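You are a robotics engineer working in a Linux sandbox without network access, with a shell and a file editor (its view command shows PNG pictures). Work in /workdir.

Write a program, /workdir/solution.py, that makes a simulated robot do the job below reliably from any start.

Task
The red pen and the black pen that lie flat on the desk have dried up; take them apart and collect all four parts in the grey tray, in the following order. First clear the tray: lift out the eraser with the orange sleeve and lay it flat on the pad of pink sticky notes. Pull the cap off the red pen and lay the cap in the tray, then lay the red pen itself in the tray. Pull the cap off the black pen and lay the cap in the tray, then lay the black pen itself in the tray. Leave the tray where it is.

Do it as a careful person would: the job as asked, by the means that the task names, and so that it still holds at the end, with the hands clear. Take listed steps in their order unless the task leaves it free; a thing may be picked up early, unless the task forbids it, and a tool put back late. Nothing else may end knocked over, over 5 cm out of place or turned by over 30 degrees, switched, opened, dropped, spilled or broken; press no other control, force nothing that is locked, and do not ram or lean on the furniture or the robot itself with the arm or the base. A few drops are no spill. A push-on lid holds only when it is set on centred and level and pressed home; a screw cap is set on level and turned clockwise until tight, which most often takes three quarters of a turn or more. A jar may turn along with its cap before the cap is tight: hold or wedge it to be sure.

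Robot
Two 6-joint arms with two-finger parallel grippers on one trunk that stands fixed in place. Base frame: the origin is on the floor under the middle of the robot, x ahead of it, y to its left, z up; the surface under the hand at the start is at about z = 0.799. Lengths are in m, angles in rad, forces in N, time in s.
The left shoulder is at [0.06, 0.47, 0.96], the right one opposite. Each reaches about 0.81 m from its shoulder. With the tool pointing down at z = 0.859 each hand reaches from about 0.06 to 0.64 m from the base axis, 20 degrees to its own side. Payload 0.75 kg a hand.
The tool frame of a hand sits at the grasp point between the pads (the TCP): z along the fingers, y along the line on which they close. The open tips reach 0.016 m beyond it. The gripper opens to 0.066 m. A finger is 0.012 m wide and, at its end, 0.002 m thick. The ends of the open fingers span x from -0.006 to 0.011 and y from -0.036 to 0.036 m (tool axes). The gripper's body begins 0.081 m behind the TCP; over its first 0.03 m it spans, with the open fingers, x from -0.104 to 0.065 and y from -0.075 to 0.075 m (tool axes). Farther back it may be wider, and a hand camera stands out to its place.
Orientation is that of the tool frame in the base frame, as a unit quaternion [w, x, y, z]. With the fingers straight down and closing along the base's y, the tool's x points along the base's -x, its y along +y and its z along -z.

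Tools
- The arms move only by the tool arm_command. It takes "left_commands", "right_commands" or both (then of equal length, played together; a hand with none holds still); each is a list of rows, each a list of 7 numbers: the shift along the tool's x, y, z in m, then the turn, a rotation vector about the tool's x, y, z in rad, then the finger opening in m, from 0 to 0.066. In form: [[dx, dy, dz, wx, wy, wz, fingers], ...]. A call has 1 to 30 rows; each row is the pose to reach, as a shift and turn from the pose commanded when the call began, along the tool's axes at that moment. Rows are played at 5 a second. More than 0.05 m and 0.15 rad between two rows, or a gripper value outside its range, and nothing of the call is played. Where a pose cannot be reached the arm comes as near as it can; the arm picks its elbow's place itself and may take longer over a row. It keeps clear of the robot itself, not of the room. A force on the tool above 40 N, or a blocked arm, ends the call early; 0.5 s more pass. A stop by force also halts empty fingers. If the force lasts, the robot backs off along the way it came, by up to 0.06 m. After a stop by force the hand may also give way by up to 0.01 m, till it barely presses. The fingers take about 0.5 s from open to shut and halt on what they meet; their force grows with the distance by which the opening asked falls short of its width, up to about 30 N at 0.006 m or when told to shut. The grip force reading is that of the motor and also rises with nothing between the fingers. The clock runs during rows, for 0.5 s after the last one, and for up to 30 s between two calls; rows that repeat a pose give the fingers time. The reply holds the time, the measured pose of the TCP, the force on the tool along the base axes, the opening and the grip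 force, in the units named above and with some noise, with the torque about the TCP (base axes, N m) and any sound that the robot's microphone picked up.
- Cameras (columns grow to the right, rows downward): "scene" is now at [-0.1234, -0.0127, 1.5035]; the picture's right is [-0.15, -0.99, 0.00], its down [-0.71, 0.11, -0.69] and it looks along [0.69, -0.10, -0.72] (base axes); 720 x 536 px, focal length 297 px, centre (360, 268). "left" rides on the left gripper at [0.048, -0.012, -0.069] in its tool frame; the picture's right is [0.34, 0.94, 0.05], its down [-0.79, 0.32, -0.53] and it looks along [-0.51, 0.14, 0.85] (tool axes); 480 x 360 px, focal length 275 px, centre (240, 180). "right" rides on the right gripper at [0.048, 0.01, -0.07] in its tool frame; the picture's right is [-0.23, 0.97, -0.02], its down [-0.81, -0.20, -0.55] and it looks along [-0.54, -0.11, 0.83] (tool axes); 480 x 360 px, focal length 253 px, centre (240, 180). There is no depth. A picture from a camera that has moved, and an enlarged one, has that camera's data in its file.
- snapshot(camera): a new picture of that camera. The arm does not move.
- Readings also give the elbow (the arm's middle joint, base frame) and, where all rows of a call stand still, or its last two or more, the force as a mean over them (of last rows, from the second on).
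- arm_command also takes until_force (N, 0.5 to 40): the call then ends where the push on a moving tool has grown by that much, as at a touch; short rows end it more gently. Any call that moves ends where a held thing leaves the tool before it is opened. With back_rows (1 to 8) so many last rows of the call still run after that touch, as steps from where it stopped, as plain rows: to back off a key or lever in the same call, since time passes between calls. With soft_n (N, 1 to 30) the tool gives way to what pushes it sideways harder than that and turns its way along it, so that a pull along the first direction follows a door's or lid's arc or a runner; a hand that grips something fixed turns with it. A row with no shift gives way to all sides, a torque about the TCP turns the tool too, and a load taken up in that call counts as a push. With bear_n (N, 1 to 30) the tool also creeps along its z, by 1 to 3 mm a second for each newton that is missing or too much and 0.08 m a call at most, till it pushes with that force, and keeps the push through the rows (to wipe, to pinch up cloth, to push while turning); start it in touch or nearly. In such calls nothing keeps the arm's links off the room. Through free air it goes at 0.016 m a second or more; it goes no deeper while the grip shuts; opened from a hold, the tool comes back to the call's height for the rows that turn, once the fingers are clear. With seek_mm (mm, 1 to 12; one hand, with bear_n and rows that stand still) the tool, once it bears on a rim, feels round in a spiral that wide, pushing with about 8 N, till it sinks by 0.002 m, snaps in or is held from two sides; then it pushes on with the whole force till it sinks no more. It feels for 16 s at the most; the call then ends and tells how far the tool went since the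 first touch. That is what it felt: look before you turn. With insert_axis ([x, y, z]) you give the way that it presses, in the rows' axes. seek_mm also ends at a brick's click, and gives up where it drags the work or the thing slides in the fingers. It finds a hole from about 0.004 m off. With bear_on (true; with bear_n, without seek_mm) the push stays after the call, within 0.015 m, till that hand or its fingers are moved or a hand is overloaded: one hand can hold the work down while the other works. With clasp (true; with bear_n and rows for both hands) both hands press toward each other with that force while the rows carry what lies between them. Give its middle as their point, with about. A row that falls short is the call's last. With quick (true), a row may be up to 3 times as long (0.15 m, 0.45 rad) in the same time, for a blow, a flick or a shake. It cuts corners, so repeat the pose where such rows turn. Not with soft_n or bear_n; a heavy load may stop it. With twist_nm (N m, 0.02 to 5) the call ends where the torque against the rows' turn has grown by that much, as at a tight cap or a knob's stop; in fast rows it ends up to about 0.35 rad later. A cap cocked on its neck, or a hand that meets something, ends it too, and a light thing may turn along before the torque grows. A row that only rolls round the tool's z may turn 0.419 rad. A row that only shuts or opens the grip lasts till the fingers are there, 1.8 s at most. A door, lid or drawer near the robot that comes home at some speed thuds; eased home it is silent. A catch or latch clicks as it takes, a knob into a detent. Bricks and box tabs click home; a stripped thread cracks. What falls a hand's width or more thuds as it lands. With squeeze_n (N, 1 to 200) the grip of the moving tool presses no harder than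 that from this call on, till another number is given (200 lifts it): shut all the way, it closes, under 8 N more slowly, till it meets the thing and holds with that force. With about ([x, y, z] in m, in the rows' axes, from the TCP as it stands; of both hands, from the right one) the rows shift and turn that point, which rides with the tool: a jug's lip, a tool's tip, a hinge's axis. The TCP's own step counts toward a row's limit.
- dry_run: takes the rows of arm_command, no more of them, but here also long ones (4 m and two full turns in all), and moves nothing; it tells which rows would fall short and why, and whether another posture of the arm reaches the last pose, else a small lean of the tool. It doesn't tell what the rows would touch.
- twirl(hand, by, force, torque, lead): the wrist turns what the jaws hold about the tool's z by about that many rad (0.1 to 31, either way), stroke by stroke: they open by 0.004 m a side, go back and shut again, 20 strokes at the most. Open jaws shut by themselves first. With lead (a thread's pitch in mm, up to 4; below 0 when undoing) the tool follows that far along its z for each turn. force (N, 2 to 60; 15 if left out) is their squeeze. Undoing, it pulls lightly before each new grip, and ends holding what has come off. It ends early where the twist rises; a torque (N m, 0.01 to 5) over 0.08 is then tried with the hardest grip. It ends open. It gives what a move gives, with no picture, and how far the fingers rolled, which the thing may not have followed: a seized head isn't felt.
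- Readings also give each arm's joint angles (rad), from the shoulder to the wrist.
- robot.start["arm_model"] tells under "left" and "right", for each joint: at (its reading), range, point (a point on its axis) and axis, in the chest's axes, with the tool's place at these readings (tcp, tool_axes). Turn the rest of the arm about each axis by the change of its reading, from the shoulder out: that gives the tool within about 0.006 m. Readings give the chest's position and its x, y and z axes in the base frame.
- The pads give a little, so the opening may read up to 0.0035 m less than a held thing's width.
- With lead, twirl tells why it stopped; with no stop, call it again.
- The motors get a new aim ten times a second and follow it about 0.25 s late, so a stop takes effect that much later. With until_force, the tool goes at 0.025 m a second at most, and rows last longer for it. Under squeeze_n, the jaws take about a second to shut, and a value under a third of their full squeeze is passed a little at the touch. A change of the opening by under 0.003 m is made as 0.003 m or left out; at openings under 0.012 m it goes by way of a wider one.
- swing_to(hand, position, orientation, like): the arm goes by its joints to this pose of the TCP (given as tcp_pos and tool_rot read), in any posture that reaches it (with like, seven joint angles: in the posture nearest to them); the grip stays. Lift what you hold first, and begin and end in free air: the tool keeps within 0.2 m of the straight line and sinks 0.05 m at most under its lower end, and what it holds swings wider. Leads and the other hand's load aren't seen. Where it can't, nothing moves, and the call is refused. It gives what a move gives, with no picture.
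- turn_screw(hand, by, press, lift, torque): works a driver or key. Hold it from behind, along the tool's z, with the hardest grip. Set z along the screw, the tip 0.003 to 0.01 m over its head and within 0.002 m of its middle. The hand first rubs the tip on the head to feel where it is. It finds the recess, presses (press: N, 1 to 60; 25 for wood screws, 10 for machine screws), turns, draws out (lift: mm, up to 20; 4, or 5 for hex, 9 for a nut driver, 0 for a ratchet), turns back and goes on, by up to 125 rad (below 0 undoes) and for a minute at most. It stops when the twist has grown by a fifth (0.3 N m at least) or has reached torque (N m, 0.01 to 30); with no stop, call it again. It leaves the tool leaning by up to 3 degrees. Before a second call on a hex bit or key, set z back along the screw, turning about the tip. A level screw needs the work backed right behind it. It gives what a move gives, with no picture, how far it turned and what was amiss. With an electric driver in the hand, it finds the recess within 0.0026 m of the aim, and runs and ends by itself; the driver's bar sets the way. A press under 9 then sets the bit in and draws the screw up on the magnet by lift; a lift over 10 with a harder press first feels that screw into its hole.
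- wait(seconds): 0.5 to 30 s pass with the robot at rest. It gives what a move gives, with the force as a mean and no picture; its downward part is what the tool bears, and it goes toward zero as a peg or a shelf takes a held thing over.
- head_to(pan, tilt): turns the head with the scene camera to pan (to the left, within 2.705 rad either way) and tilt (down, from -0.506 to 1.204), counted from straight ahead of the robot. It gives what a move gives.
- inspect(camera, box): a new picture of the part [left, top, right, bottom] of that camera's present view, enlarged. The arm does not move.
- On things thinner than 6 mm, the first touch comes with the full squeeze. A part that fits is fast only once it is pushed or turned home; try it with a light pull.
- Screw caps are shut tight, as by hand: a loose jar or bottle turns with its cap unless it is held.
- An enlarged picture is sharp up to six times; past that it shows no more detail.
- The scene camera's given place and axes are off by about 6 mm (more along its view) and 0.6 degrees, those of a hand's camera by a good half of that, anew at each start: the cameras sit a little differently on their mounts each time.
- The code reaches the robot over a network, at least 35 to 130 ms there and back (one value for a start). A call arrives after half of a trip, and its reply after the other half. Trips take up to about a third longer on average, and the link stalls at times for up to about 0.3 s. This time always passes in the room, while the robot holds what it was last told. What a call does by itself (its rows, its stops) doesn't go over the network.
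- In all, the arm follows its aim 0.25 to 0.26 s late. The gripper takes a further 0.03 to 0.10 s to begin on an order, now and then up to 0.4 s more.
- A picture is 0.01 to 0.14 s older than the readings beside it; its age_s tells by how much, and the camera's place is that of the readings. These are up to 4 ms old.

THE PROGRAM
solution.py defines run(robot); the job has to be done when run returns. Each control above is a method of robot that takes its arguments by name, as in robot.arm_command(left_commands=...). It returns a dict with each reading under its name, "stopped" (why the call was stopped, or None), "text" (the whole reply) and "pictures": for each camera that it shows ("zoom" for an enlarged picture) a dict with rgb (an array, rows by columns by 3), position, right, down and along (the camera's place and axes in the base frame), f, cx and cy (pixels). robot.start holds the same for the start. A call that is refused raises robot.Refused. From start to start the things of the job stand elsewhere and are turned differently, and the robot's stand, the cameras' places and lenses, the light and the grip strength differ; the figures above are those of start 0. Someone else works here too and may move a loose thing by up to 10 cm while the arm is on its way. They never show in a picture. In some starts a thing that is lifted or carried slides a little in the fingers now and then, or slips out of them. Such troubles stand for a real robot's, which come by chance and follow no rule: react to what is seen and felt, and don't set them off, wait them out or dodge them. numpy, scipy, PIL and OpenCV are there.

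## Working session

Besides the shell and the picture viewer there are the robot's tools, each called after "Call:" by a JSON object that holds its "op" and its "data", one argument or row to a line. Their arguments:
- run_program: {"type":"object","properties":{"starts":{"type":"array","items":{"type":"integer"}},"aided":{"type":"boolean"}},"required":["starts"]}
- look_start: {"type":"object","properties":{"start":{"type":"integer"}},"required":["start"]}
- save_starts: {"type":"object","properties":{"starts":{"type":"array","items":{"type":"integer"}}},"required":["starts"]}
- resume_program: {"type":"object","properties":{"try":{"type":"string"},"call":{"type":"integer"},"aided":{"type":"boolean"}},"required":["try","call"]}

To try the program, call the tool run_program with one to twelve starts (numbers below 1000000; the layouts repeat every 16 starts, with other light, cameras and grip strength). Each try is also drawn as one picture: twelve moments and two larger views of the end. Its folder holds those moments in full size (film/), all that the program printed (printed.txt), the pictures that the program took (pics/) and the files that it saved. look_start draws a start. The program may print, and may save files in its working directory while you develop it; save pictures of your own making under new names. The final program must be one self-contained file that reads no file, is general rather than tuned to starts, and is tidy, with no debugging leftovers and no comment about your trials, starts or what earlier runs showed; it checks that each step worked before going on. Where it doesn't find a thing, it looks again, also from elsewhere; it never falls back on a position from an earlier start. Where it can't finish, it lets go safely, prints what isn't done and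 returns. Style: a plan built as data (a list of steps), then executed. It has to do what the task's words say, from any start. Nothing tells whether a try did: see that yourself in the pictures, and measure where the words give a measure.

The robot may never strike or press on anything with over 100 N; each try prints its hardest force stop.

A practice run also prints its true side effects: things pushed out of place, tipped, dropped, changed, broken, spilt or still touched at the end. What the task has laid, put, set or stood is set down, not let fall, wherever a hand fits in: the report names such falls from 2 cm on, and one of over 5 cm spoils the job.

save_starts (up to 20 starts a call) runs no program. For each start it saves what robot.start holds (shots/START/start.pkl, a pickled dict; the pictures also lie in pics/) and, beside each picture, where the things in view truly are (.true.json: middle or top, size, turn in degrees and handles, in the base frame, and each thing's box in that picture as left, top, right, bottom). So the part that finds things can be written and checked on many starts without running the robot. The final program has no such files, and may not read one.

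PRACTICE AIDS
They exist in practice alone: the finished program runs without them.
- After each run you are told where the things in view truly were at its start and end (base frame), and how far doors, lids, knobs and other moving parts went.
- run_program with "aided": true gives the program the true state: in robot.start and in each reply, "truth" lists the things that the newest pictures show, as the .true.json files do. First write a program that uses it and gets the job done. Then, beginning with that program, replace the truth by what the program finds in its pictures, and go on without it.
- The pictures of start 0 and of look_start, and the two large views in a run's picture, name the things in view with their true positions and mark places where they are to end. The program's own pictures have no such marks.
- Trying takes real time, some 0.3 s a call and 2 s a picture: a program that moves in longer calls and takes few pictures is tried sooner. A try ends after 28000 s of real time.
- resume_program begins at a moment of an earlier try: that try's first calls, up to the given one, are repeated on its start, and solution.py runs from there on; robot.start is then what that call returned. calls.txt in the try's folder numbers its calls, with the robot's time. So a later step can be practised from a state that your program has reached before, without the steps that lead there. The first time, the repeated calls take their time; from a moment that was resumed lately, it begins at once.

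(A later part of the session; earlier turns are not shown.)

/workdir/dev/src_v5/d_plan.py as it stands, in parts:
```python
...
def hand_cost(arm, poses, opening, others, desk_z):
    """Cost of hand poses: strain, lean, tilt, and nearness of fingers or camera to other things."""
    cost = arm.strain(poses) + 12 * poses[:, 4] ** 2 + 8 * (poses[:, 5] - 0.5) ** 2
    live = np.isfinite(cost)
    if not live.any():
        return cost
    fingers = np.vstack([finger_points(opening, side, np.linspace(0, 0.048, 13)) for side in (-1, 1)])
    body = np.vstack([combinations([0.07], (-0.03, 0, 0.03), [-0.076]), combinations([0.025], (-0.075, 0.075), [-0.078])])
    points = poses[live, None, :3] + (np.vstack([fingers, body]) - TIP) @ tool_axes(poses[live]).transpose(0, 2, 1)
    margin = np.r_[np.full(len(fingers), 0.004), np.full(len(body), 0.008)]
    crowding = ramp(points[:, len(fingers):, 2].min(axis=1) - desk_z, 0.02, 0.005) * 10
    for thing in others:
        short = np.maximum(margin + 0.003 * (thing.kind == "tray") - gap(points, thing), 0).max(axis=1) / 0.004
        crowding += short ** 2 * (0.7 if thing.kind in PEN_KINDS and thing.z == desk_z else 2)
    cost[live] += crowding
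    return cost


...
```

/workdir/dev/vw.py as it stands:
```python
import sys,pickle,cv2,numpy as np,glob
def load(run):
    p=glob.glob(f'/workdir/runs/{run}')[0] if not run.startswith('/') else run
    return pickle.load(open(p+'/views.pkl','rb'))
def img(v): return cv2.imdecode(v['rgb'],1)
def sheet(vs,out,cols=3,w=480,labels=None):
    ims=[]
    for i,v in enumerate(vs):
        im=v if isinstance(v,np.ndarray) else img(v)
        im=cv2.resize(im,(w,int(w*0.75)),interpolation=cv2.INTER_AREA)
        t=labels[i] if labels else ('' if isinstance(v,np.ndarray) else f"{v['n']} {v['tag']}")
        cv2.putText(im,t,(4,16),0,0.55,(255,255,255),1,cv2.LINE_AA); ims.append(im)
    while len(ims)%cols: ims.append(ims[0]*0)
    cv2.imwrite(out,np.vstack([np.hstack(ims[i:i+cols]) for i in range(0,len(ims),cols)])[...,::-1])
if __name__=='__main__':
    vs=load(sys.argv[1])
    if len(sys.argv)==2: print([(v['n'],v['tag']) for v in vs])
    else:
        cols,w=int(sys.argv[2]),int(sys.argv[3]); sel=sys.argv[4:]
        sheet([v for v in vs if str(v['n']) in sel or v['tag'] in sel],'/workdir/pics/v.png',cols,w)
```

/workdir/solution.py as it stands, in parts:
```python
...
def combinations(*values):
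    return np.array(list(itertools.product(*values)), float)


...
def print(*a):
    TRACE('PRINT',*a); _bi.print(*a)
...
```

```bash
cd /workdir && cat src/b_see.py; cat build.py; cat dev/ends.py; cat dev/t.sh
```

```text
# ---------------------------------------------------------------- geometry

def turn(rotvec):
    return Rotation.from_rotvec(rotvec).as_matrix()


def rotvec_of(matrix):
    return Rotation.from_matrix(matrix).as_rotvec()


def wrap(angle, period=2 * np.pi):
    return (angle + period / 2) % period - period / 2


def direction(angle):
    return np.stack([np.cos(angle), np.sin(angle)], axis=-1)


def spin(xy, angle):
    """Turn plane points about the origin; points and angles broadcast."""
    x, y, c, s = xy[..., 0], xy[..., 1], np.cos(angle), np.sin(angle)
    return np.stack([c * x - s * y, s * x + c * y], axis=-1)


def at_height(xy, z):
    xy = np.asarray(xy, float)
    return np.concatenate([xy, np.broadcast_to(z, xy.shape[:-1])[..., None]], axis=-1)


def combinations(*values):
    return np.array(list(itertools.product(*values)), float)


def ramp(value, zero, one):
    return np.clip((value - zero) / (one - zero), 0, 1)


def blur(image, sigma):
    return cv2.GaussianBlur(image, (0, 0), sigma)


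# ---------------------------------------------------------------- things

@dataclass(frozen=True)
class Shape:
    """Usual size of a kind of thing, and the boxes of its colour by which it is known."""
    length: float
    width: float
    height: float
    boxes: tuple        # (from, to along the axis, width, low and high outline, ends that show)
    spread: float       # share by which the size may differ
    grips: tuple = ()   # places along the axis where it may be taken, the best first
    sleeve: bool = False    # the colour leaves the end faces free


SHAPES = {
    "tray": Shape(0.150, 0.100, 0.022, ((-0.075, 0.075, 0.100, 0.004, 0.022, (-1, 1)),), 0.07),
    "pad": Shape(0.076, 0.076, 0.010, ((-0.038, 0.038, 0.076, 0, 0.010, (-1, 1)),), 0.13),
    "eraser": Shape(0.062, 0.022, 0.012, ((-0.0275, 0.01, 0.0215, 0.001, 0.0115, (-1, 1)),), 0.14,
                    (-0.003, -0.009, 0.006), sleeve=True),
    "cap": Shape(0.046, 0.012, 0.012, ((-0.023, 0.023, 0.0115, 0.004, 0.008, (-1, 1)),), 0.06,
                 (0.0,)),
    "barrel": Shape(0.130, 0.008, 0.008, ((-0.065, -0.057, 0.007, 0.003, 0.005, (-1, 1)),
                                          (-0.032, 0.059, 0.005, 0.003, 0.005, (-1, 1))), 0.06,
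                    (0.0, -0.015, 0.015)),
    "pen": Shape(0.140, 0.012, 0.012, ((-0.070, -0.062, 0.007, 0.003, 0.005, (-1,)),
                                       (-0.037, 0.020, 0.005, 0.004, 0.006, ()),
                                       (0.024, 0.070, 0.0115, 0.004, 0.008, (1,))), 0.06,
                 (0.005,)),
}
PEN_KINDS = {"pen", "cap", "barrel"}


@dataclass(frozen=True)
class Thing:
    """A thing as it lies: its middle, the direction of its long axis and what height it lies on."""
    name: str
    xy: np.ndarray
    yaw: float
    z: float
    scale: float = 1.0
    score: float = 0.0

    @property
    def kind(self):
        return kind_of(self.name)

    @property
    def shape(self):
        return SHAPES[self.kind]

    @property
    def half(self):
        return np.array([self.shape.length, self.shape.width]) * self.scale / 2

    @property
    def top(self):
        return self.z + self.shape.height * self.scale

    @property
    def floor(self):
        """Height at which other things lie on or in it."""
        return self.z + TRAY_FLOOR if self.kind == "tray" else self.top

    def local(self, xy):
        return spin(xy - self.xy, -self.yaw)

    def distance(self, xy):
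        """How far plane points lie outside its outline; below zero inside."""
        beyond = np.abs(self.local(xy)) - self.half
        return np.linalg.norm(np.maximum(beyond, 0), axis=-1) + np.minimum(beyond.max(axis=-1), 0)

    def corners(self, heights, margin=0.0):
        xy = self.xy + spin(combinations((-1, 1), (-1, 1)) * (self.half + margin), self.yaw)
        return np.vstack([at_height(xy, z) for z in heights])

    def axis(self, count=9):
        return self.xy + np.linspace(-1, 1, count)[:, None] * self.half[0] * direction(self.yaw)


def kind_of(name):
    return name.split()[-1]


def colour_of(name):
    return {"tray": "grey", "pad": "pink", "eraser": "orange"}.get(name, name.split()[0])


# ---------------------------------------------------------------- pictures

class View:
    """A picture with its pinhole camera."""

    def __init__(self, picture):
        self.rgb = np.asarray(picture["rgb"], np.float32)
        self.position = np.array(picture["position"], float)
        self.axes = turn(rotvec_of(np.column_stack([picture[k] for k in ("right", "down", "along")])))
        self.f = picture["f"]
        self.centre = np.array([picture["cx"], picture["cy"]]) - 0.5
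        self.clear = np.ones(self.rgb.shape[:2], np.float32)    # zero where fingers are in the way

    def moved(self, pivot, change):
        """The same picture, its camera turned about a pivot and shifted."""
        other, rotation = copy(self), turn(change[:3])
        other.position, other.axes = pivot + rotation @ (self.position - pivot) + change[3:], rotation @ self.axes
        return other

    def project(self, points):
        seen = (points - self.position) @ self.axes
        return self.centre + self.f * seen[..., :2] / np.maximum(seen[..., 2:], 1e-3)

    def on_plane(self, pixels, z):
        rays = at_height((pixels - self.centre) / self.f, 1.0) @ self.axes.T
        return self.position[:2] + rays[:, :2] * (z - self.position[2]) / np.minimum(rays[:, 2:], -1e-3)

    def sample(self, image, points):
        """Values of an image of this view at a table of points in space; zero outside of it."""
        pixels = self.project(points).clip(-9999, 9999).astype(np.float32)
        parts = [pixels[i:i + 20000] for i in range(0, len(pixels), 20000)]
        return np.concatenate([cv2.remap(image, part, None, cv2.INTER_LINEAR) for part in parts])

    @cached_property
    def brightness(self):
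        return np.log(self.rgb[..., 0] + self.rgb[..., 1] + 20)

    @cached_property
    def wood(self):
        """One on bare desk, zero elsewhere."""
        r, g, b = cv2.split(blur(self.rgb, 1.2) + 1)
        mask = ((b < 0.6 * g) & (g > 0.48 * r) & (g < 1.05 * r)).astype(np.uint8)
        mask = cv2.morphologyEx(mask, cv2.MORPH_CLOSE, np.ones((5, 5), np.uint8))
        mask = cv2.morphologyEx(mask, cv2.MORPH_OPEN, np.ones((9, 9), np.uint8))
        return cv2.erode(mask, np.ones((7, 7), np.uint8)) * self.clear

    @cached_property
    def colours(self):
        """How much each pixel looks like each colour, judged against the desk in the same light."""
        rgb = blur(self.rgb, 0.8)
        bare = rgb[self.wood > 0]
        desk = np.median(bare if len(bare) > 500 else rgb.reshape(-1, 3), axis=0) + 1
        gain = np.float32([1 / desk[0], 0.7 / desk[1], 0.7 / desk[1]])
        r, g, b = cv2.split(rgb * gain + 0.04)
        green, blue = g / r, b / g
        desk_blue = float(desk[2] * gain[2] + 0.04) / 0.74
        pale = ramp(blue, desk_blue + 0.15, desk_blue + 0.35)
        dull_red = ramp(green, 0.88, 0.76) * ramp(blue, 0.6, 0.72) * ramp(r, 0.4, 0.55) * ramp(r, 1.25, 1.05)
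        red = np.maximum(ramp(green, 0.63, 0.48), dull_red)
        return {
            "not wood": pale,
            "dull red": dull_red * ramp(green, 0.45, 0.55),
            "red": red,
            "black": ramp(green, 0.64, 0.74) * pale * ramp(g, 0.75, 0.5) * (1 - red),
            "orange": ramp(green, 0.68, 0.6) * ramp(green, 0.32, 0.4) * ramp(blue, 0.84, 0.7) * ramp(r, 0.6, 0.9),
            "grey": ramp(green, 0.8, 0.9) * pale * ramp(g, 0.35, 0.5),
            "pink": ramp(green, 0.88, 0.82) * ramp(green, 0.45, 0.55) * pale * ramp(b, 0.25, 0.45),
        }

    def cover(self, points):
        """One where the hull of points in space shows, zero elsewhere."""
        pixels = self.project(points).clip(-5000, 5000).round().astype(np.int32)
        return cv2.fillConvexPoly(np.zeros_like(self.clear), cv2.convexHull(pixels), 1)

    def colour_map(self, name, known):
        """The map of a thing's colour, without those known things that could be taken for a pen or its parts."""
        colour = self.colours[colour_of(name)]
        for thing in known if kind_of(name) in PEN_KINDS else ():
            if thing.kind in PEN_KINDS:
                colour = colour - self.cover(thing.corners([(thing.z + thing.top) / 2]))
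            elif thing.kind == "eraser":
                colour = colour - self.cover(thing.corners([thing.z, thing.top], 0.002))
            elif thing.kind == "pad":
                colour = colour - self.cover(thing.corners([thing.z, thing.top], 0.004)) * self.colours["dull red"]
        return np.maximum(colour, 0)


def outline(shape):
    """Points on the edges of a shape's boxes: x, y, outward normal, low, high, which edge."""
    rows = []
    for index, (first, last, width, low, high, ends) in enumerate(shape.boxes):
        for side in (-1, 1):
            count = int(np.clip((last - first) / 0.005, 2, 10))
            rows += [(x, side * width / 2, 0, side, low, high, index)
                     for x in np.linspace(first, last, 2 * count + 1)[1::2]]
        for end in ends:
            rows += [(last if end > 0 else first, y, end, 0, high if shape.sleeve else low, high, index)
                     for y in np.linspace(-0.3, 0.3, 4 if width < 0.03 else 8) * width]
    return np.array(rows)


def edge_contrast(view, colour, shape, poses, z, depths):
    """For poses (x, y, yaw, scale): colour inside less colour outside at each outline point,
    and whether the view shows that point."""
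    edges = outline(shape)
    yaw = poses[:, 2:3]
    xy = poses[:, None, :2] + spin(edges[:, :2] * poses[:, None, 3:], yaw)
    normal = spin(edges[:, 2:4], yaw)
    sight = view.position[:2] - xy
    facing = np.sum(normal * sight, axis=-1) > 0.3 * shape.sleeve * np.linalg.norm(sight, axis=-1)
    height = z + np.where(facing, edges[:, 4], edges[:, 5])
    contrast = 0
    for depth in depths:
        contrast += view.sample(colour, at_height(xy - depth * normal, height))
        contrast -= view.sample(colour, at_height(xy + depth * normal, height))
    shown = view.sample(view.clear, at_height(xy + max(depths) * normal, height)) > 0.99
    return contrast / len(depths) * shown, shown


def find(view, name, z, allowed, known):
    """The best match for a thing lying at height z, with its middle where allowed(xy) holds."""
    shape, colour = SHAPES[kind_of(name)], view.colour_map(name, known)
    step = float(np.clip(shape.width / 8, 0.002, 0.008))
    rows, columns = np.nonzero(colour * view.clear > 0.6)
    cells = view.on_plane(np.column_stack([columns, rows]), z + shape.height / 2)
    if not len(cells) or not allowed(cells).any():
        return None
    cells = np.unique(np.round(cells[allowed(cells)] / step), axis=0)
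    if not shape.grips:     # the middle of the tray or the pad may be covered
        cells = np.unique((cells[:, None] + combinations((-2, 0, 2), (-2, 0, 2))).reshape(-1, 2), axis=0)
    cells = cells * step

    def rate(poses, depths):
        return edge_contrast(view, colour, shape, poses, z, depths)[0].mean(axis=1)

    # Cells amid a patch of the colour that is much larger than the thing are no candidates.
    ring = cells[:, None] + direction(np.arange(12) * np.pi / 6) * (1.1 * shape.width + 0.005)
    crowding = view.sample(colour, at_height(ring, z)).mean(axis=1)
    cells = cells[np.argsort(crowding)[:900]]
    yaws = np.arange(0, 2 * np.pi, 2.5 * step / shape.length)
    scores = np.array([rate(np.column_stack([cells, np.tile([yaw, 1.0], (len(cells), 1))]), [1.2 * step])
                       for yaw in yaws])
    moves = combinations(*[(0, -1, 1)] * 4) * [1, 1, 2 / shape.length, 2 / shape.length]
    best = None
    for _ in range(4):
        turned, cell = np.unravel_index(scores.argmax(), scores.shape)
        pose = np.array([*cells[cell], yaws[turned], 1.0])
        scores[np.ix_(np.abs(wrap(yaws - pose[2])) < 0.5,
                      np.linalg.norm(cells - pose[:2], axis=1) < 5 * step)] = -1
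        for size in np.geomspace(0.7 * step, 0.0002, 20):
            poses = pose + moves * size
            poses[:, 3] = poses[:, 3].clip(1 - shape.spread, 1 + shape.spread)
            pose = poses[rate(poses, np.array([0.5, 1, 1.5, 2.2]) * max(size, 0.001)).argmax()]
        contrast = edge_contrast(view, colour, shape, pose[None], z, [0.002])[0][0]
        lopsided = np.abs(contrast @ outline(shape)[:, 2:4]).sum() / len(contrast)
        score = float(contrast.mean() - lopsided / 2)
        if allowed(pose[None, :2])[0] and (best is None or score > best.score):
            best = Thing(name, pose[:2], float(wrap(pose[2])), z, float(pose[3]), score)
    return bare_end_first(view, best) if best and name == "eraser" else best


def displacement(view, thing, known, heading):
    """By how much a view shows a thing off its place, across a heading; None if it is not there."""
    shifts = spin(combinations((0, -0.004, 0.004), np.arange(-0.016, 0.0161, 0.0005)), heading)
    poses = np.column_stack([thing.xy + shifts, np.tile([thing.yaw, thing.scale], (len(shifts), 1))])
    scores = 0
    for colour in (view.colour_map(thing.name, known), view.colours["not wood"]):
        contrast, shown = edge_contrast(view, colour, thing.shape, poses, thing.z, (0.0015, 0.003, 0.004))
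        scores = np.maximum(scores, contrast.mean(axis=1) / np.maximum(shown.mean(axis=1), 0.2))
    side = direction(heading + np.pi / 2)
    TRACE("still there?", thing.name, scores.max(), shown.mean(), spin(shifts[scores.argmax()], -heading) * 1000)
    TRACE_VIEW("check", view, None, thing=vars(thing))
    return side * (shifts[scores.argmax()] @ side) if scores.max() > 0.25 else None


def bare_end_first(view, eraser):
    """The sleeve fits either way round; the white rubber that sticks out of it decides."""
    first, last = eraser.shape.boxes[0][:2]
    other_way = replace(eraser, xy=eraser.xy + (first + last) * eraser.scale * direction(eraser.yaw),
                        yaw=wrap(eraser.yaw + np.pi))

    def whiteness(guess):
        spots = np.array([combinations(np.linspace(0.018, 0.027, 5), (-y, y)) for y in (0.008, 0.014)])
        inside, beside = view.sample(blur(view.rgb[..., 1], 1.0),
                                     at_height(guess.xy + spin(spots * guess.scale, guess.yaw), guess.top))
        return np.mean(inside - beside)

    return max((eraser, other_way), key=whiteness)


def mount_error(pictures, opening):
    """Shift of a hand camera from its given place, in tool axes, told by where it sees the
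    open fingertips. The pictures are (view, tcp, tool axes) before different backgrounds."""
    cell = 0.0002
    xs, ys = np.arange(-0.03, 0.025, cell), np.arange(-0.062, 0.062, cell)
    plane = at_height(np.stack(np.meshgrid(xs, ys, indexing="ij"), axis=-1), TIP[2])
    image = np.max([view.sample(view.brightness, tcp + plane @ axes.T) for view, tcp, axes in pictures], axis=0)
    view, tcp, axes = pictures[0]
    camera = (view.position - tcp) @ axes
    corners = []
    for side in (-1, 1):
        slant = (opening / 2 - side * camera[1]) / (camera[0] + 0.008)
        rim = np.array([(-0.018, 0.008 * slant), (-0.01, 0), (0, 0), (-0.0028, 0.008)]) * [1, side]
        tips = combinations(*[np.arange(-0.011, 0.011, cell)] * 2) + [TIP[0], side * opening / 2]
        contrast = np.zeros(len(tips))
        for a, b in zip(rim, rim[1:]):
            outward = spin((b - a) / np.linalg.norm(b - a), -side * np.pi / 2)
            for share, sign in itertools.product(np.linspace(0.1, 0.9, 6), (-1, 1)):
                points = tips + a + share * (b - a) + sign * 0.0004 * outward
                contrast += sign * map_coordinates(image, ((points - [xs[0], ys[0]]) / cell).T, order=1)
        corners.append(tips[contrast.argmax()])
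    stretch = opening / (corners[1][1] - corners[0][1])
    error = TIP - (at_height(np.mean(corners, axis=0), TIP[2]) - camera) * stretch - camera
    return error if np.linalg.norm(error) < 0.012 else np.zeros(3)


def grain(brightness, mask, size):
    """Pattern of a top view at one size of detail, freed from shading."""
    def local_mean(image, sigma):
        return blur(image * mask, sigma) / (blur(mask, sigma) + 1e-4)
    detail = local_mean(brightness, size) - local_mean(brightness, 3 * size)
    return detail / np.sqrt(local_mean(detail ** 2, 6 * size) + 0.008 ** 2) * mask


class DeskMap:
    """Top view of the desk's grain, in cells of a millimetre, without the things on it."""
    CORNER = np.array([0.1, -0.7])
    CELL = 0.001
    DETAIL = (5, 5, 2.5, 1.3)

    def __init__(self, view, z, things=()):
        self.z = z
        cells = np.stack(np.meshgrid(np.arange(950), np.arange(1400), indexing="ij"), axis=-1)
        self.points = at_height(self.CORNER + cells * self.CELL, z).astype(np.float32)
        hidden = sum(view.cover(thing.corners([thing.z, thing.top], 0.001)) for thing in things)
        self.bare = (view.sample(view.wood - hidden, self.points) > 0.99).astype(np.float32)
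        brightness = view.sample(view.brightness, self.points)
        self.grain = {size: grain(brightness, self.bare, size) for size in set(self.DETAIL)}

    def bare_share(self, xy, reach):
        low, high = (np.maximum((xy + sign * reach - self.CORNER) / self.CELL, 0).astype(int) for sign in (-1, 1))
        return self.bare[low[0]:high[0], low[1]:high[1]].mean()

    def patch(self, view, size, count):
        """Rays of a view that meet bare desk, in the camera's axes, and the grain they see."""
        middle = (view.position[:2] + 0.15 * view.axes[:2, 2] - self.CORNER) / self.CELL
        window = tuple(slice(max(int(m) - 300, 0), int(m) + 300) for m in middle)
        points = self.points[window]
        rays = points - view.position
        footprint = np.sum(rays ** 2, axis=-1) / (view.position[2] - self.z) / view.f
        mask = (view.sample(view.wood, points) > 0.99) * (footprint < 0.0016 * max(size, 2)) * self.bare[window]
        usable = mask > 0
        if usable.sum() < 1500:
            return None
        pattern = grain(view.sample(blur(view.brightness, 1.0), points), mask, size)
        weight = np.cumsum(1 / footprint[usable])
        chosen = np.searchsorted(weight, np.linspace(0, weight[-1], count, endpoint=False))
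        return rays[usable][chosen] @ view.axes, pattern[usable][chosen]

    def fit(self, view, pivot, guesses):
        """From the best of these guesses, the change (turn about the pivot, shift) that makes a
        view's grain meet the map's, coarse to fine. Gives their likeness and the change."""
        def expected(change):
            other = view.moved(pivot, change)
            world = rays @ other.axes.T
            hits = other.position[:2] + world[:, :2] * (self.z - other.position[2]) / np.minimum(world[:, 2:], -1e-4)
            return map_coordinates(self.grain[size], ((hits - self.CORNER) / self.CELL).T, order=1)

        def likeness(change):
            other = expected(change)
            return seen @ other / np.sqrt((seen @ seen) * (other @ other) + 1e-6)

        def slopes(change):
            return np.column_stack([(expected(change + step) - expected(change - step)) / (2 * step.sum())
                                    for step in np.diag(unit / 5)])

        def refined(change):
            return least_squares(lambda c: expected(c) - seen, change, slopes, x_scale=unit,
                                 loss="soft_l1", f_scale=0.7, max_nfev=20).x

        unit = np.array([0.01] * 3 + [0.002] * 3)
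        best = np.mean(guesses, axis=0)
        for size in self.DETAIL:
            patch = self.patch(view.moved(pivot, best), size, 1500 if len(guesses) > 1 else 5000)
            if patch is None:
                return 0.0, best
            rays, seen = patch
            best = max(map(refined, sorted(guesses, key=likeness)[-5:]), key=likeness)
            if np.linalg.norm(best[:3]) > 0.22 or np.linalg.norm(best[3:]) > 0.045:
                return 0.0, best
            guesses = [best]
        return likeness(best), best

    def align(self, view, pivot, degrees, least):
        """The change that puts a view in its true place, or None where no fit has the least likeness."""
        turns = combinations(*[np.radians(np.arange(-degrees, degrees + 1, 2))] * 3, [0], [0], [0])
        fits = []
        for shift in [np.zeros(3), *np.eye(3)[::-1], *-np.eye(3)[::-1]]:
            likeness, change = self.fit(view, pivot, turns + np.r_[0, 0, 0, 0.014 * shift])
            if likeness > 0.3:
                fits += [(likeness, change), self.fit(view, pivot, [change])]
                if fits[-1][0] > 0.7:
                    break
        likeness, change = max(fits, key=lambda fit: fit[0], default=(0.0, None))
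        TRACE("align", round(likeness, 2), fits and np.degrees(change[:3]), fits and change[3:] * 1000, len(fits))
        return change if likeness > least else None


import sys,glob,re
parts=sorted(glob.glob('/workdir/src/[a-y]_*.py'))
s=''.join(open(p).read() for p in parts)
if len(sys.argv)>1 and sys.argv[1]=='final':
    s=''.join(l for l in s.splitlines(True) if not l.lstrip().startswith('TRACE'))
else: s+=open('/workdir/src/z_trace.py').read()
compile(s,'solution.py','exec')
open('/workdir/solution.py','w').write(s); print(len(s.splitlines()),'lines')

if len(sys.argv)>2:
    open('/workdir/solution.py','a').write('\n'+open(sys.argv[2]).read())
import sys,glob,re,cv2,numpy as np
sys.path.insert(0,'/workdir/dev')
from vw import *
ims=[];labels=[]
for d in sorted(sum([glob.glob('/workdir/runs/'+a+'*') for a in sys.argv[1:]],[])):
    vs=[v for v in load(d) if v['tag']=='zoom']
    L=open(d+'/trace.txt').read().splitlines()
    z=float([l for l in L if '] desk ' in l][0].split()[2])/1000
    row=[]
    for name,half in (('tray',0.095),('pad',0.06)):
        l=[l for l in L if f'spot {name} (' in l and float(l.split()[-1].strip(')'))>0.4][-1]
        xy=np.array([float(x) for x in re.findall(r'-?[\d.]+',l.split('array')[1])][:2])/1000
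        for v in vs[::-1]:
            s=(np.r_[xy,z+0.01]-v['position'])@v['axes']; p=v['centre']+v['f']*s[:2]/s[2]
            im=img(v); r=half*v['f']/s[2]
            if v['f']>1500 and r*0.7<p[0]<im.shape[1]-r*0.7 and r*.4<p[1]<im.shape[0]-r*.4: break
        w=int(260*half/0.095); k=w/(2*r)
        row.append(cv2.warpAffine(im,np.array([[k,0,w/2-k*p[0]],[0,k,90-k*p[1]]]),(w,180),flags=cv2.INTER_AREA))
    im=np.hstack(row).astype(np.float32); im=np.clip(im*min(2.5,200/np.percentile(im,98)),0,255).astype(np.uint8)
    cv2.putText(im,d.split('/')[-1],(4,14),0,0.45,(255,255,255),1,cv2.LINE_AA); ims.append(im)
cols=3
while len(ims)%cols: ims.append(ims[0]*0)
cv2.imwrite('/workdir/pics/ends.png',np.vstack([np.hstack(ims[i:i+cols]) for i in range(0,len(ims),cols)])[...,::-1])
t () 
{ 
    awk -F'[][]' -v a=$2 -v b=$3 '$2>=a && $2<=b' runs/$1/trace.txt | grep -v "spot\|overhang" | cut -c1-175;
    echo
}
```

```bash
cd /workdir && python3 dev/ends.py 035; source dev/t.sh; t 035_start115 20 60; echo ------; t 035_start210 20 60
```

```text
[23] STEP ('lay', 'eraser', 'pad') 0 t 22.0 []
[23] ROUTE eraser left 2.1 Hold(name='eraser', along=-0.003, skew=-0.13962634015954636, lean=0.7330382858376184, width=0.02312237001024012) [-18.7   0.   42. ] [39.3  0.  42. 
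[24]   move left [526.3  14.3 867.7] [-18.7   0.   42. ] err [-12.5   1.8 -26.4] [-0.4  1.3 -1.3] [-12.7, 18.8, 1.4] [-8.  12.1] 0.041
[25]   move left [526.3  14.3 867.7] [-18.7   0.   42. ] err [ 1.3 -0.2 -3.8] [-0.   0.4 -0.4] [-2.7, 1.8, -8.1] [ 8.7 12.6] 0.041
[26] align 0.85 [-0.6 -0.9 -1.3] [-1.  -5.5 -0.2] 2
[26] still there? eraser 0.888 1.0 [0.  0.5]
[27]   move left [573.6  -1.7 853.9] [-18.7   0.   42. ] err [-0.8 -0.3  1.2] [-0.1 -0.7  0.5] [-20.7, 22.0, 0.0] [-8.  10.3] 0.041
[28]   move left [583.1  -4.9 820.7] [-18.7   0.   42. ] err [-0.9  0.6 -0.6] [ 0.3  0.1 -0.4] [-22.2, 23.7, 2.7] [-9.8  7.6] 0.041
[29] still there? eraser 0.385 0.943 [-4.  0.]
[30]   move left [582.2  -4.4 816.2] [-18.4   0.1  41.6] err [ 0.5  0.4 -0.2] [-0.   0.2 -0.1] [-13.2, 13.0, 2.8] [-8.6  2.1] 0.041
[31]   move left [582.7  -4.  812. ] [-18.5   0.3  41.4] err [-0.6 -0.8  1. ] [-0.1 -0.2  0. ] [-1.4, -0.2, 4.9] [-10.7  -8.2] 0.041
[32]   move left [582.   -4.8 809. ] [-18.6   0.1  41.5] err [ 0.   0.9 -1.2] [-0.   0.2 -0.3] [-0.9, 1.1, 5.1] [-11.1  -8.2] 0.041
[33]   move left [582.1  -3.9 804.7] [-18.6   0.3  41.2] err [ 0.  -0.5  1. ] [ 0.  -0.2  0.2] [6.4, -6.8, 4.9] [-10.2 -12.5] 0.041
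[34]   move left [582.1  -4.3 803.7] [-18.6   0.1  41.4] err [ 0.3 -0.1  0.7] [ 0.1 -0.   0.1] [6.9, -8.5, 6.1] [-12.2 -15.1] 0.041
[35]   move left [582.4  -4.5 802.5] [-18.5   0.1  41.5] err [ 0.1 -0.   1.8] [ 0.1 -0.   0.1] [-8.8, 9.1, 7.6] [-15.6  -7. ] 0.041
[36]   move left [582.6  -4.5 804.9] [-18.3   0.   41.6] err [ 0.4  0.1 -0.7] [-0.1  0.2  0.1] [-11.9, 11.1, 2.3] [-7.1  2.5] 0.041
[37]   move left [583.   -4.3 805.5] [-18.4   0.2  41.7] err [-0.5  0.2 -1.1] [-0.  -0.  -0.2] [0.1, -0.2, -3.3] [2.7 3.9] 0.041
[38]   move left [582.6  -4.1 805.5] [-18.4   0.2  41.5] err [0.3 0.2 0.4] [ 0.   0.1 -0. ] [-5.3, 7.5, -7.0] [ 8.3 13.5] 0.041
[39] grasped Hold(name='eraser', along=-0.003, skew=-0.13962634015954636, lean=0.7330382858376184, width=0.02312237001024012) 0.022 21.7 0.522 [-0.4  1.1  2.3]
[41] NOTE arm_command stopped in row 3 (left hand): the held thing left the tool; the commanded pose is now the measured one []
[41] PRINT Trying to lay the eraser on the pad: the eraser slipped out of the left hand
[42]   move left [574.1   5.6 867.7] [-18.1  -0.6  42.9] err [ 0.8 -0.6 -3.9] [ 0.1  0.2 -0.5] [23.2, -25.4, -3.2] [ 9.4 -8.5] 0.0
[43]   move left [280.  470.  989.7] [-40.1   0.    0. ] err [ 4.9 -1.4 20.7] [-0.1 -0.8  2.8] [12.8, 0.0, 4.4] [ 4.2 -9.9] 0.0
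[48] STEP ('lay', 'eraser', 'pad') 1 t 54.4 []
[48] ROUTE eraser left 2.2 Hold(name='eraser', along=-0.003, skew=0.0, lean=0.6457718232379019, width=0.02234491814906307) [-47.3  -6.   37. ] [-58.   0.  37.]
[49]   move left [531.1  58.8 867.7] [-47.3  -6.   37. ] err [ -8.9   5.2 -23.4] [-0.   0.4 -2. ] [-16.8, 12.9, 2.0] [-9.6 11. ] 0.04
[50]   move left [531.1  58.8 867.7] [-47.3  -6.   37. ] err [-0.4 -1.7 -2.1] [ 0.1 -0.2 -0. ] [-2.9, 0.7, -9.5] [10.1 14.4] 0.04
[51] align 0.81 [ 0.9  0.8 -0.2] [-1.   2.2 -2.6] 2
[51] still there? eraser 0.883 1.0 [0.  0.5]
[52]   move left [578.6   7.4 852.9] [-47.3  -6.   37. ] err [ 0.1  1.1 -1.7] [-0.2  0.2  0.2] [-24.8, 19.7, -1.6] [-6.4 11.7] 0.04
[53]   move left [585.4   0.  822.9] [-47.3  -6.   37. ] err [-0.9  0.4 -2.4] [-0.1 -0.  -0.3] [-25.1, 21.1, 1.1] [-8.3  8.4] 0.04
[54] still there? eraser 0.978 0.931 [-4.  0.]
[55]   move left [584.5   0.5 816.4] [-47.3  -6.   36.7] err [-0.4  0.2 -1.5] [-0.   0.  -0.3] [-14.0, 10.9, 3.5] [-10.2  -0.2] 0.04
[56]   move left [584.1   0.6 810.9] [-47.4  -6.   36.5] err [-0.1 -0.4  0.1] [ 0.1 -0.1 -0.1] [-2.7, 2.3, 5.3] [-11.7  -7.9] 0.04
[57]   move left [584.    0.2 807. ] [-47.2  -6.1  36.3] err [ 0.1 -0.2  1.6] [0.  0.1 0.1] [7.2, -4.9, 5.7] [-11.3 -13. ] 0.04
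[58]   move left [584.2   0.1 806.6] [-47.2  -6.   36.4] err [-0.1  0.1 -0.1] [ 0.1 -0.1  0.1] [6.6, -3.9, 5.3] [-10.8 -12. ] 0.04
[59]   move left [584.    0.1 804.5] [-47.1  -6.1  36.4] err [ 0.3 -0.1  1.2] [0.  0.  0.1] [3.3, -1.6, 6.3] [-12.7 -12.1] 0.04
[60]   move left [584.4   0.  803.7] [-47.1  -6.   36.5] err [ 0.5 -0.4  1.8] [-0.1  0.1  0.2] [3.3, -2.5, 7.5] [-14.6 -14.1] 0.04

------
[23] STEP ('lay', 'eraser', 'pad') 0 t 21.7 []
[23] ROUTE eraser right 5.1 Hold(name='eraser', along=-0.003, skew=0.2792526803190927, lean=0.7330382858376184, width=0.02174741004005463) [-1.9  6.  42. ] [71.1  0.  42. ]
[24]   move right [524.1 -38.5 876.9] [-1.9  6.  42. ] err [ -6.4  -2.6 -21.7] [-0.1 -1.6 -0.7] [-12.9, -17.1, 1.2] [-8.3  9.6] 0.04
[25]   move right [524.1 -38.5 876.9] [-1.9  6.  42. ] err [-1.4  0.8 -2.8] [ 0.1 -0.3  0.1] [-1.1, -0.1, -8.3] [ 9.6 11.7] 0.04
[26] align 0.8 [-1.2  1.6 -1.6] [ 3.5 -0.  -2.6] 2
[26] still there? eraser 0.942 1.0 [0.  1.5]
[27]   move right [594.1 -40.8 861.2] [-1.9  6.  42. ] err [-0.8 -2.4 -0. ] [-0.5  0.2 -0.2] [-17.6, -18.7, 0.6] [-8.5  7.5] 0.04
[28]   move right [604.1 -41.1 831.9] [-1.9  6.  42. ] err [ 0.1  1.5 -2.7] [ 0.2  0.1 -0.4] [-18.3, -18.6, 2.7] [-9.7  5.3] 0.04
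[29]   move right [604.1 -41.1 831.9] [-1.9  6.  42. ] err [ 2.5 -0.2 -1.7] [ 0.3 -0.1  0.1] [17.4, 19.4, -4.9] [ 7.9 -4.1] 0.04
[30] still there? eraser 0.616 0.968 [0.  1.5]
[31]   move right [606.5 -42.8 826.3] [-1.6  5.9 42.1] err [-1.8 -2.4 -1.9] [-0.3 -0.4 -0.4] [7.0, 6.4, 2.4] [-5.7 -8.7] 0.04
[32]   move right [604.1 -41.1 820.3] [-1.9  6.  42. ] err [0.7 0.2 1.4] [0.1 0.1 0.2] [-17.3, -18.3, 3.8] [-10.7   4. ] 0.04
[33]   move right [604.7 -40.9 817.7] [-1.8  6.1 42.2] err [1.  2.4 2.8] [0.  0.6 0.5] [3.9, 3.4, 5.1] [-10.6 -11. ] 0.04
[34]   move right [605.8 -38.5 816.5] [-1.8  6.7 42.7] err [ 0.1 -0.1  0.8] [0.  0.  0.1] [4.2, 3.5, 4.3] [ -9.3 -10. ] 0.04
[35]   move right [605.9 -38.6 815.3] [-1.8  6.7 42.8] err [-0.2 -0.1  0.1] [ 0.1 -0.  -0. ] [2.7, 2.7, 4.9] [-10.4 -10.2] 0.04
[36]   move right [605.7 -38.7 813.4] [-1.7  6.7 42.8] err [0.3 0.3 1.5] [-0.1  0.1  0.1] [3.2, 3.2, 5.9] [-12. -12.] 0.04
[37]   move right [606.1 -38.4 816.1] [-1.8  6.7 43. ] err [-0.2 -0.4 -0.3] [-0.1 -0.1 -0.1] [-15.9, -16.9, 1.5] [-6.3  7.2] 0.04
[38]   move right [605.8 -38.8 817. ] [-1.8  6.6 42.8] err [-0.1  0.6 -0.7] [-0.  -0.  -0.1] [2.5, 1.6, -3.9] [3.8 3.6] 0.04
[39] grasped Hold(name='eraser', along=-0.003, skew=0.2792526803190927, lean=0.7330382858376184, width=0.02174741004005463) 0.021 31.9 -0.05 [1.1 4.  4. ]
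[41]   move right [605.2 -37.1 850.9] [-1.8  6.5 42.8] err [0.7 2.5 6.1] [0.1 0.7 0.4] [-1.2, -1.5, -8.7] [11.1 13. ] 0.021
[42] NOTE arm_command stopped in row 16 (right hand): the held thing left the tool; the commanded pose is now the measured one []
[42] PRINT Trying to lay the eraser on the pad: the eraser slipped out of the right hand
[43]   move right [449.7  58.8 876.9] [61.2  0.3 42.2] err [ 0.7  0.9 -0.1] [ 0.2 -0.1  0.1] [-0.8, 0.6, -8.4] [ 9.5 11.3] 0.0
[44]   move right [ 280.  -470.   998.9] [40.1  0.   0. ] err [-1.2  6.  21.4] [-0.5  1.9  2.6] [1.1, 1.2, -8.3] [ 3.2 11.9] 0.0
[50] STEP ('lay', 'eraser', 'pad') 1 t 59.8 []
[50] ROUTE eraser right 0.7 Hold(name='eraser', along=-0.003, skew=0.0, lean=0.6457718232379019, width=0.0212916565834991) [42.4  0.  37. ] [55.1  0.  37. ]
[51]   move right [476.   22.5 876.9] [42.4  0.  37. ] err [ -8.7  -8.1 -23.7] [ 0.1 -1.7 -2.1] [-11.4, -15.4, 0.9] [-8.1  9.5] 0.039
[52]   move right [476.   22.5 876.9] [42.4  0.  37. ] err [ 1.5  3.1 -0.7] [-0.   0.1  0.1] [-1.8, -0.9, -9.5] [10.8 14.1] 0.039
[53] align 0.77 [ 1.5 -0.3  0.7] [3.4 0.9 0.2] 2
[53] still there? eraser 0.983 0.635 [0.  1.5]
[54]   move right [490.7  35.9 825.9] [42.4  0.  37. ] err [-0.2 -4.7  0.2] [-0.   0.1 -0.2] [-10.5, -14.8, 3.6] [-10.5   4.8] 0.039
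[55]   move right [490.7  35.9 825.9] [42.4  0.  37. ] err [1.2 1.2 1.8] [-0.1  0.   0. ] [-13.0, -19.4, 2.7] [-10.    8.6] 0.039
[56] still there? eraser 0.925 0.975 [-4.  1.]
[57]   move right [492.6  36.4 823.7] [42.3  0.  37. ] err [0.7 0.8 2. ] [-0.1  0.1  0.4] [2.9, 2.5, 5.3] [-10.2 -11. ] 0.039
[58]   move right [493.3  37.2 821.7] [42.2  0.2 37.5] err [-0.7 -0.5 -1.2] [ 0.1 -0.1  0.1] [3.9, 1.7, 5.2] [-10.1 -10.9] 0.039
[59]   move right [492.6  36.7 816.5] [42.3  0.1 37.6] err [-0.1 -0.2 -1.5] [ 0.   0.1 -0.2] [-1.1, -1.1, 5.3] [-10.9  -7.8] 0.039
[60]   move right [492.6  36.5 811. ] [42.3  0.2 37.4] err [-0.3 -0.2  0.8] [-0.  -0.   0.1] [4.4, 2.4, 5.1] [-10.  -11.4] 0.039
```

View /workdir/pics/ends.png

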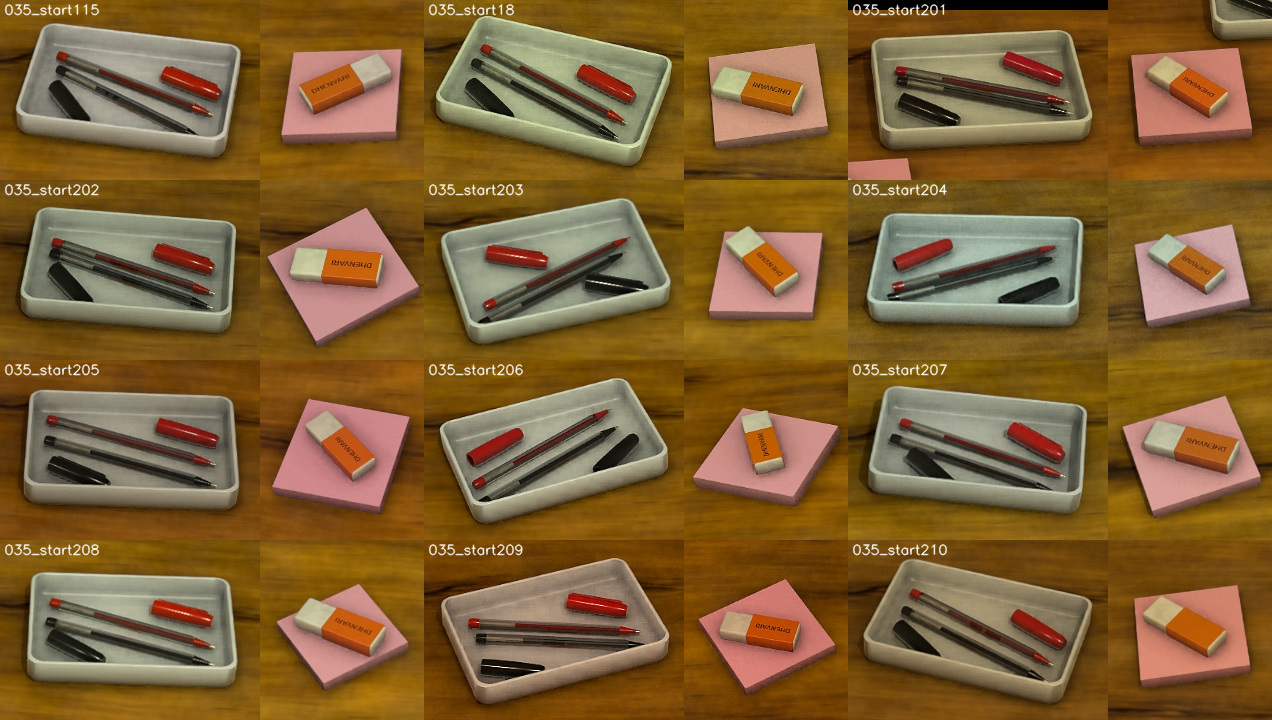

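```bash
cd /workdir && for d in runs/0*; do if grep -q "slipped" $d/printed.txt 2>/dev/null; then echo $d $(grep slipped $d/printed.txt | cut -c1-120 | tr '\n' '|'); fi; done; ls runs | wc -l; ls runs | sed 's/.*start//' | sort -n | uniq -c | awk '{printf "%s:%s ", $2,$1}'
```

```text
runs/008_start1 Trying to pull the cap off the red pen: the red cap slipped out of the right hand|Trying to pull the cap off the red pen: the red cap slipped out of the right hand|Trying to pull the cap off the red pen: the red barrel slipped out of the left hand|
runs/018_start13 the black cap slipped out of the right hand|the black cap slipped out of the right hand|the black cap slipped out of the right hand|
runs/019_start30 Trying to lay the red barrel in the tray: the red barrel slipped out of the left hand|
runs/026_start18 the black barrel slipped out of the left hand|
runs/028_start118 Trying to lay the eraser on the pad: the eraser slipped out of the right hand|
runs/028_start99 Trying to lay the red cap in the tray: the red cap slipped out of the right hand|
runs/035_start115 Trying to lay the eraser on the pad: the eraser slipped out of the left hand|
runs/035_start18 Trying to pull the cap off the black pen: the black barrel slipped out of the right hand|
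runs/035_start210 Trying to lay the eraser on the pad: the eraser slipped out of the right hand|
102
0:2 1:9 2:2 3:3 4:2 5:1 6:2 7:1 8:3 9:1 10:1 11:1 12:1 13:3 14:1 15:2 17:1 18:5 21:1 26:1 27:1 28:1 30:1 31:1 32:1 33:1 36:1 38:2 40:1 41:1 46:1 48:1 49:1 50:1 55:2 56:1 57:1 64:3 73:1 76:1 94:2 95:1 96:1 97:1 99:2 110:1 115:8 116:1 118:2 119:1 122:1 125:1 133:1 140:1 143:1 201:1 202:1 203:1 204:1 205:1 206:1 207:1 208:1 209:1 210:1 
```

```bash
cd /workdir && cat dev/vw.py; for d in runs/*start115 runs/*start118; do echo $d; grep -m2 "grasped.*eraser\|slipped" $d/trace.txt | cut -c1-220; done; echo; grep -h "grasped.*eraser" runs/035*/trace.txt | sed 's/Hold(name=.eraser., //' | cut -c1-200
```

```text
import sys,pickle,cv2,numpy as np,glob
def load(run):
    p=glob.glob(f'/workdir/runs/{run}')[0] if not run.startswith('/') else run
    return pickle.load(open(p+'/views.pkl','rb'))
def img(v): return cv2.imdecode(v['rgb'],1)
def sheet(vs,out,cols=3,w=480,labels=None):
    ims=[]
    for i,v in enumerate(vs):
        im=v if isinstance(v,np.ndarray) else img(v)
        im=cv2.resize(im,(w,int(w*0.75)),interpolation=cv2.INTER_AREA)
        t=labels[i] if labels else ('' if isinstance(v,np.ndarray) else f"{v['n']} {v['tag']}")
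        cv2.putText(im,t,(4,16),0,0.55,(255,255,255),1,cv2.LINE_AA); ims.append(im)
    while len(ims)%cols: ims.append(ims[0]*0)
    cv2.imwrite(out,np.vstack([np.hstack(ims[i:i+cols]) for i in range(0,len(ims),cols)])[...,::-1])
if __name__=='__main__':
    vs=load(sys.argv[1])
    if len(sys.argv)==2: print([(v['n'],v['tag']) for v in vs])
    else:
        cols,w=int(sys.argv[2]),int(sys.argv[3]); sel=sys.argv[4:]
        sheet([v for v in vs if str(v['n']) in sel or v['tag'] in sel],'/workdir/pics/v.png',cols,w)
runs/028_start115
[39] grasped Hold(name='eraser', along=-0.003, skew=-0.13962634015954636, lean=0.7330382858376184, width=0.023067530301797656) 0.022 21.9 0.622 [-0.3 -0.1  1.7]
runs/029_start115
runs/030_start115
runs/031_start115
runs/032_start115
runs/033_start115
runs/034_start115
[39] grasped Hold(name='eraser', along=-0.003, skew=-0.13962634015954636, lean=0.7330382858376184, width=0.023184373582941144) 0.022 21.8 0.536 [0.1 0.8 2. ]
runs/035_start115
[39] grasped Hold(name='eraser', along=-0.003, skew=-0.13962634015954636, lean=0.7330382858376184, width=0.02312237001024012) 0.022 21.7 0.522 [-0.4  1.1  2.3]
[41] PRINT Trying to lay the eraser on the pad: the eraser slipped out of the left hand
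runs/028_start118
[40] grasped Hold(name='eraser', along=-0.003, skew=0.0, lean=0.5585053606381855, width=0.023211646143531984) 0.022 22.3 -2.179 [ 1.1 -0.8 -0. ]
[42] PRINT Trying to lay the eraser on the pad: the eraser slipped out of the right hand
runs/034_start118
[39] grasped Hold(name='eraser', along=-0.003, skew=0.0, lean=0.5585053606381855, width=0.023262263583984165) 0.022 21.5 -2.342 [2.2 2.7 3.9]

[39] grasped along=-0.003, skew=-0.13962634015954636, lean=0.7330382858376184, width=0.02312237001024012) 0.022 21.7 0.522 [-0.4  1.1  2.3]
[64] grasped along=-0.003, skew=0.0, lean=0.6457718232379019, width=0.02234491814906307) 0.022 21.9 -0.349 [-1.5 -0.8  1.7]
[36] grasped along=-0.009, skew=0.2792526803190927, lean=0.7330382858376184, width=0.022297493701036047) 0.021 24.2 3.613 [ 1.  -0.6  3.5]
[38] grasped along=-0.003, skew=0.0, lean=0.6457718232379019, width=0.021284245256946773) 0.02 27.2 0.681 [ 1.8 -0.1  2.5]
[37] grasped along=-0.009, skew=0.13962634015954636, lean=0.7330382858376184, width=0.023085731941260873) 0.022 33.2 0.229 [1.5 0.7 2.3]
[39] grasped along=-0.003, skew=0.0, lean=0.7330382858376184, width=0.02183782605508247) 0.021 29.2 -0.686 [0.  0.9 2.1]
[42] grasped along=-0.009, skew=-0.13962634015954636, lean=0.7330382858376184, width=0.02059083247667587) 0.02 33.1 -1.039 [0.6 3.3 4.4]
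[38] grasped along=-0.003, skew=0.13962634015954636, lean=0.6457718232379019, width=0.020402372199591637) 0.019 24.8 0.174 [ 2.5 -1.5  4.7]
[41] grasped along=-0.003, skew=-0.13962634015954636, lean=0.6457718232379019, width=0.020070537319245726) 0.019 32.7 -3.952 [-1.2 -0.4  4.4]
[38] grasped along=-0.009, skew=0.13962634015954636, lean=0.7330382858376184, width=0.023590431297671775) 0.023 29.2 0.535 [3.7 0.5 3.8]
[36] grasped along=-0.009, skew=0.0, lean=0.7330382858376184, width=0.022949776697636343) 0.022 27.8 -1.422 [1.1 0.2 2.2]
[43] grasped along=-0.003, skew=0.0, lean=0.7330382858376184, width=0.020331684559030786) 0.019 32.8 -2.175 [ 1.5 -1.9  2.4]
[39] grasped along=-0.003, skew=0.2792526803190927, lean=0.7330382858376184, width=0.02174741004005463) 0.021 31.9 -0.05 [1.1 4.  4. ]
[65] grasped along=-0.003, skew=0.0, lean=0.6457718232379019, width=0.0212916565834991) 0.021 31.7 -1.745 [ 1.5 -0.8  0.1]
```

```bash
cd /workdir && python3 - <<'E'
import sys; sys.path.insert(0,'dev')
from vw import *
vs=[];lab=[]
for r in ('035_start115','034_start115','035_start210','028_start118','035_start205','035_start204'):
    v=[v for v in load(r) if v['tag']=='held'][0]; vs.append(v); lab.append(r)
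sheet(vs,'pics/v.png',3,420,lab)
E
```

```text
(no output)
```

View /workdir/pics/v.png

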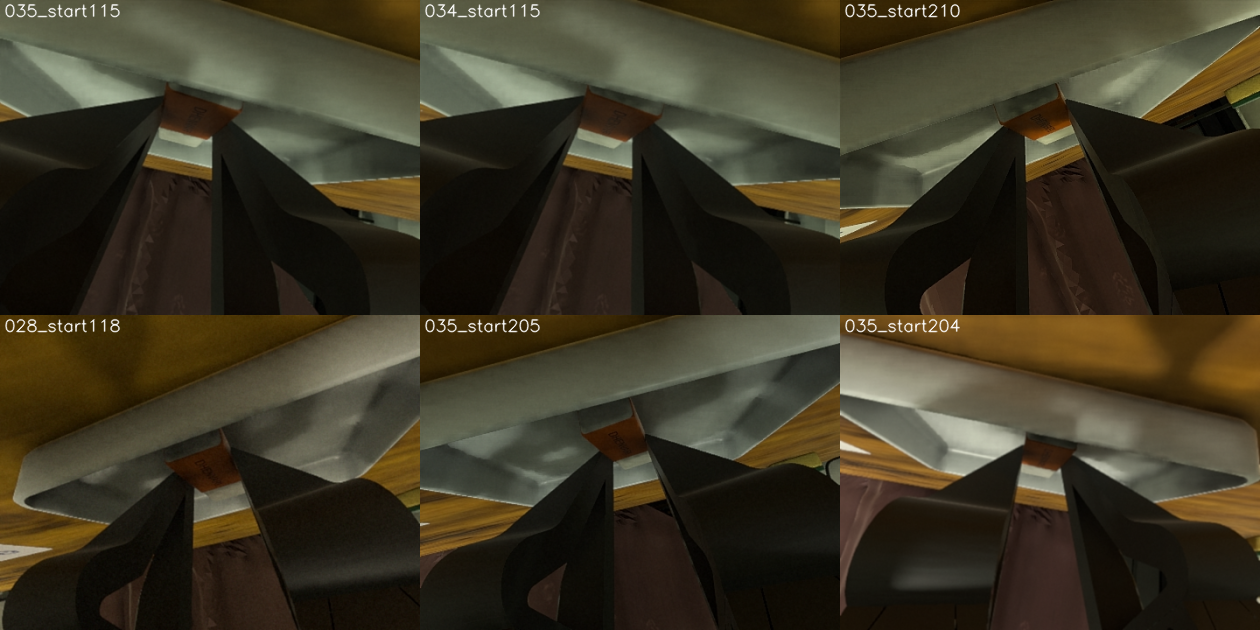

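```bash
cd /workdir && python3 - <<'E'
p='src/d_plan.py'
s=open(p).read()
old='''    body = np.vstack([combinations([0.07], (-0.03, 0, 0.03), [-0.076]), combinations([0.025], (-0.075, 0.075), [-0.078])])
'''
new='''    body = [(0.07, y, -0.076) for y in (-0.03, 0, 0.03)] + [(0.025, y, -0.078) for y in (-0.075, 0.075)]
'''
assert old in s
open(p,'w').write(s.replace(old,new))
E
python3 build.py final && awk 'length>120' solution.py; grep -n "TRACE\|pickle\|open(" solution.py; python3 - <<'E'
import ast,re
src=open('/workdir/solution.py').read()
t=ast.parse(src)
names=[n.name for n in ast.walk(t) if isinstance(n,(ast.FunctionDef,ast.ClassDef))]+[x.id for n in t.body if isinstance(n,ast.Assign) for x in n.targets if isinstance(x,ast.Name)]
print([n for n in names if len(re.findall(r'\b'+n+r'\b',src))<2])
for f in ast.walk(t):
    if isinstance(f,ast.FunctionDef):
        st={n.id for n in ast.walk(f) if isinstance(n,ast.Name) and isinstance(n.ctx,ast.Store)}|{a.arg for a in f.args.args}
        ld={n.id for n in ast.walk(f) if isinstance(n,ast.Name) and isinstance(n.ctx,ast.Load)}
        u=st-ld-{'_','self'}
        if u: print(f.name,u)
E
```

```text
1465 lines
['run']
```

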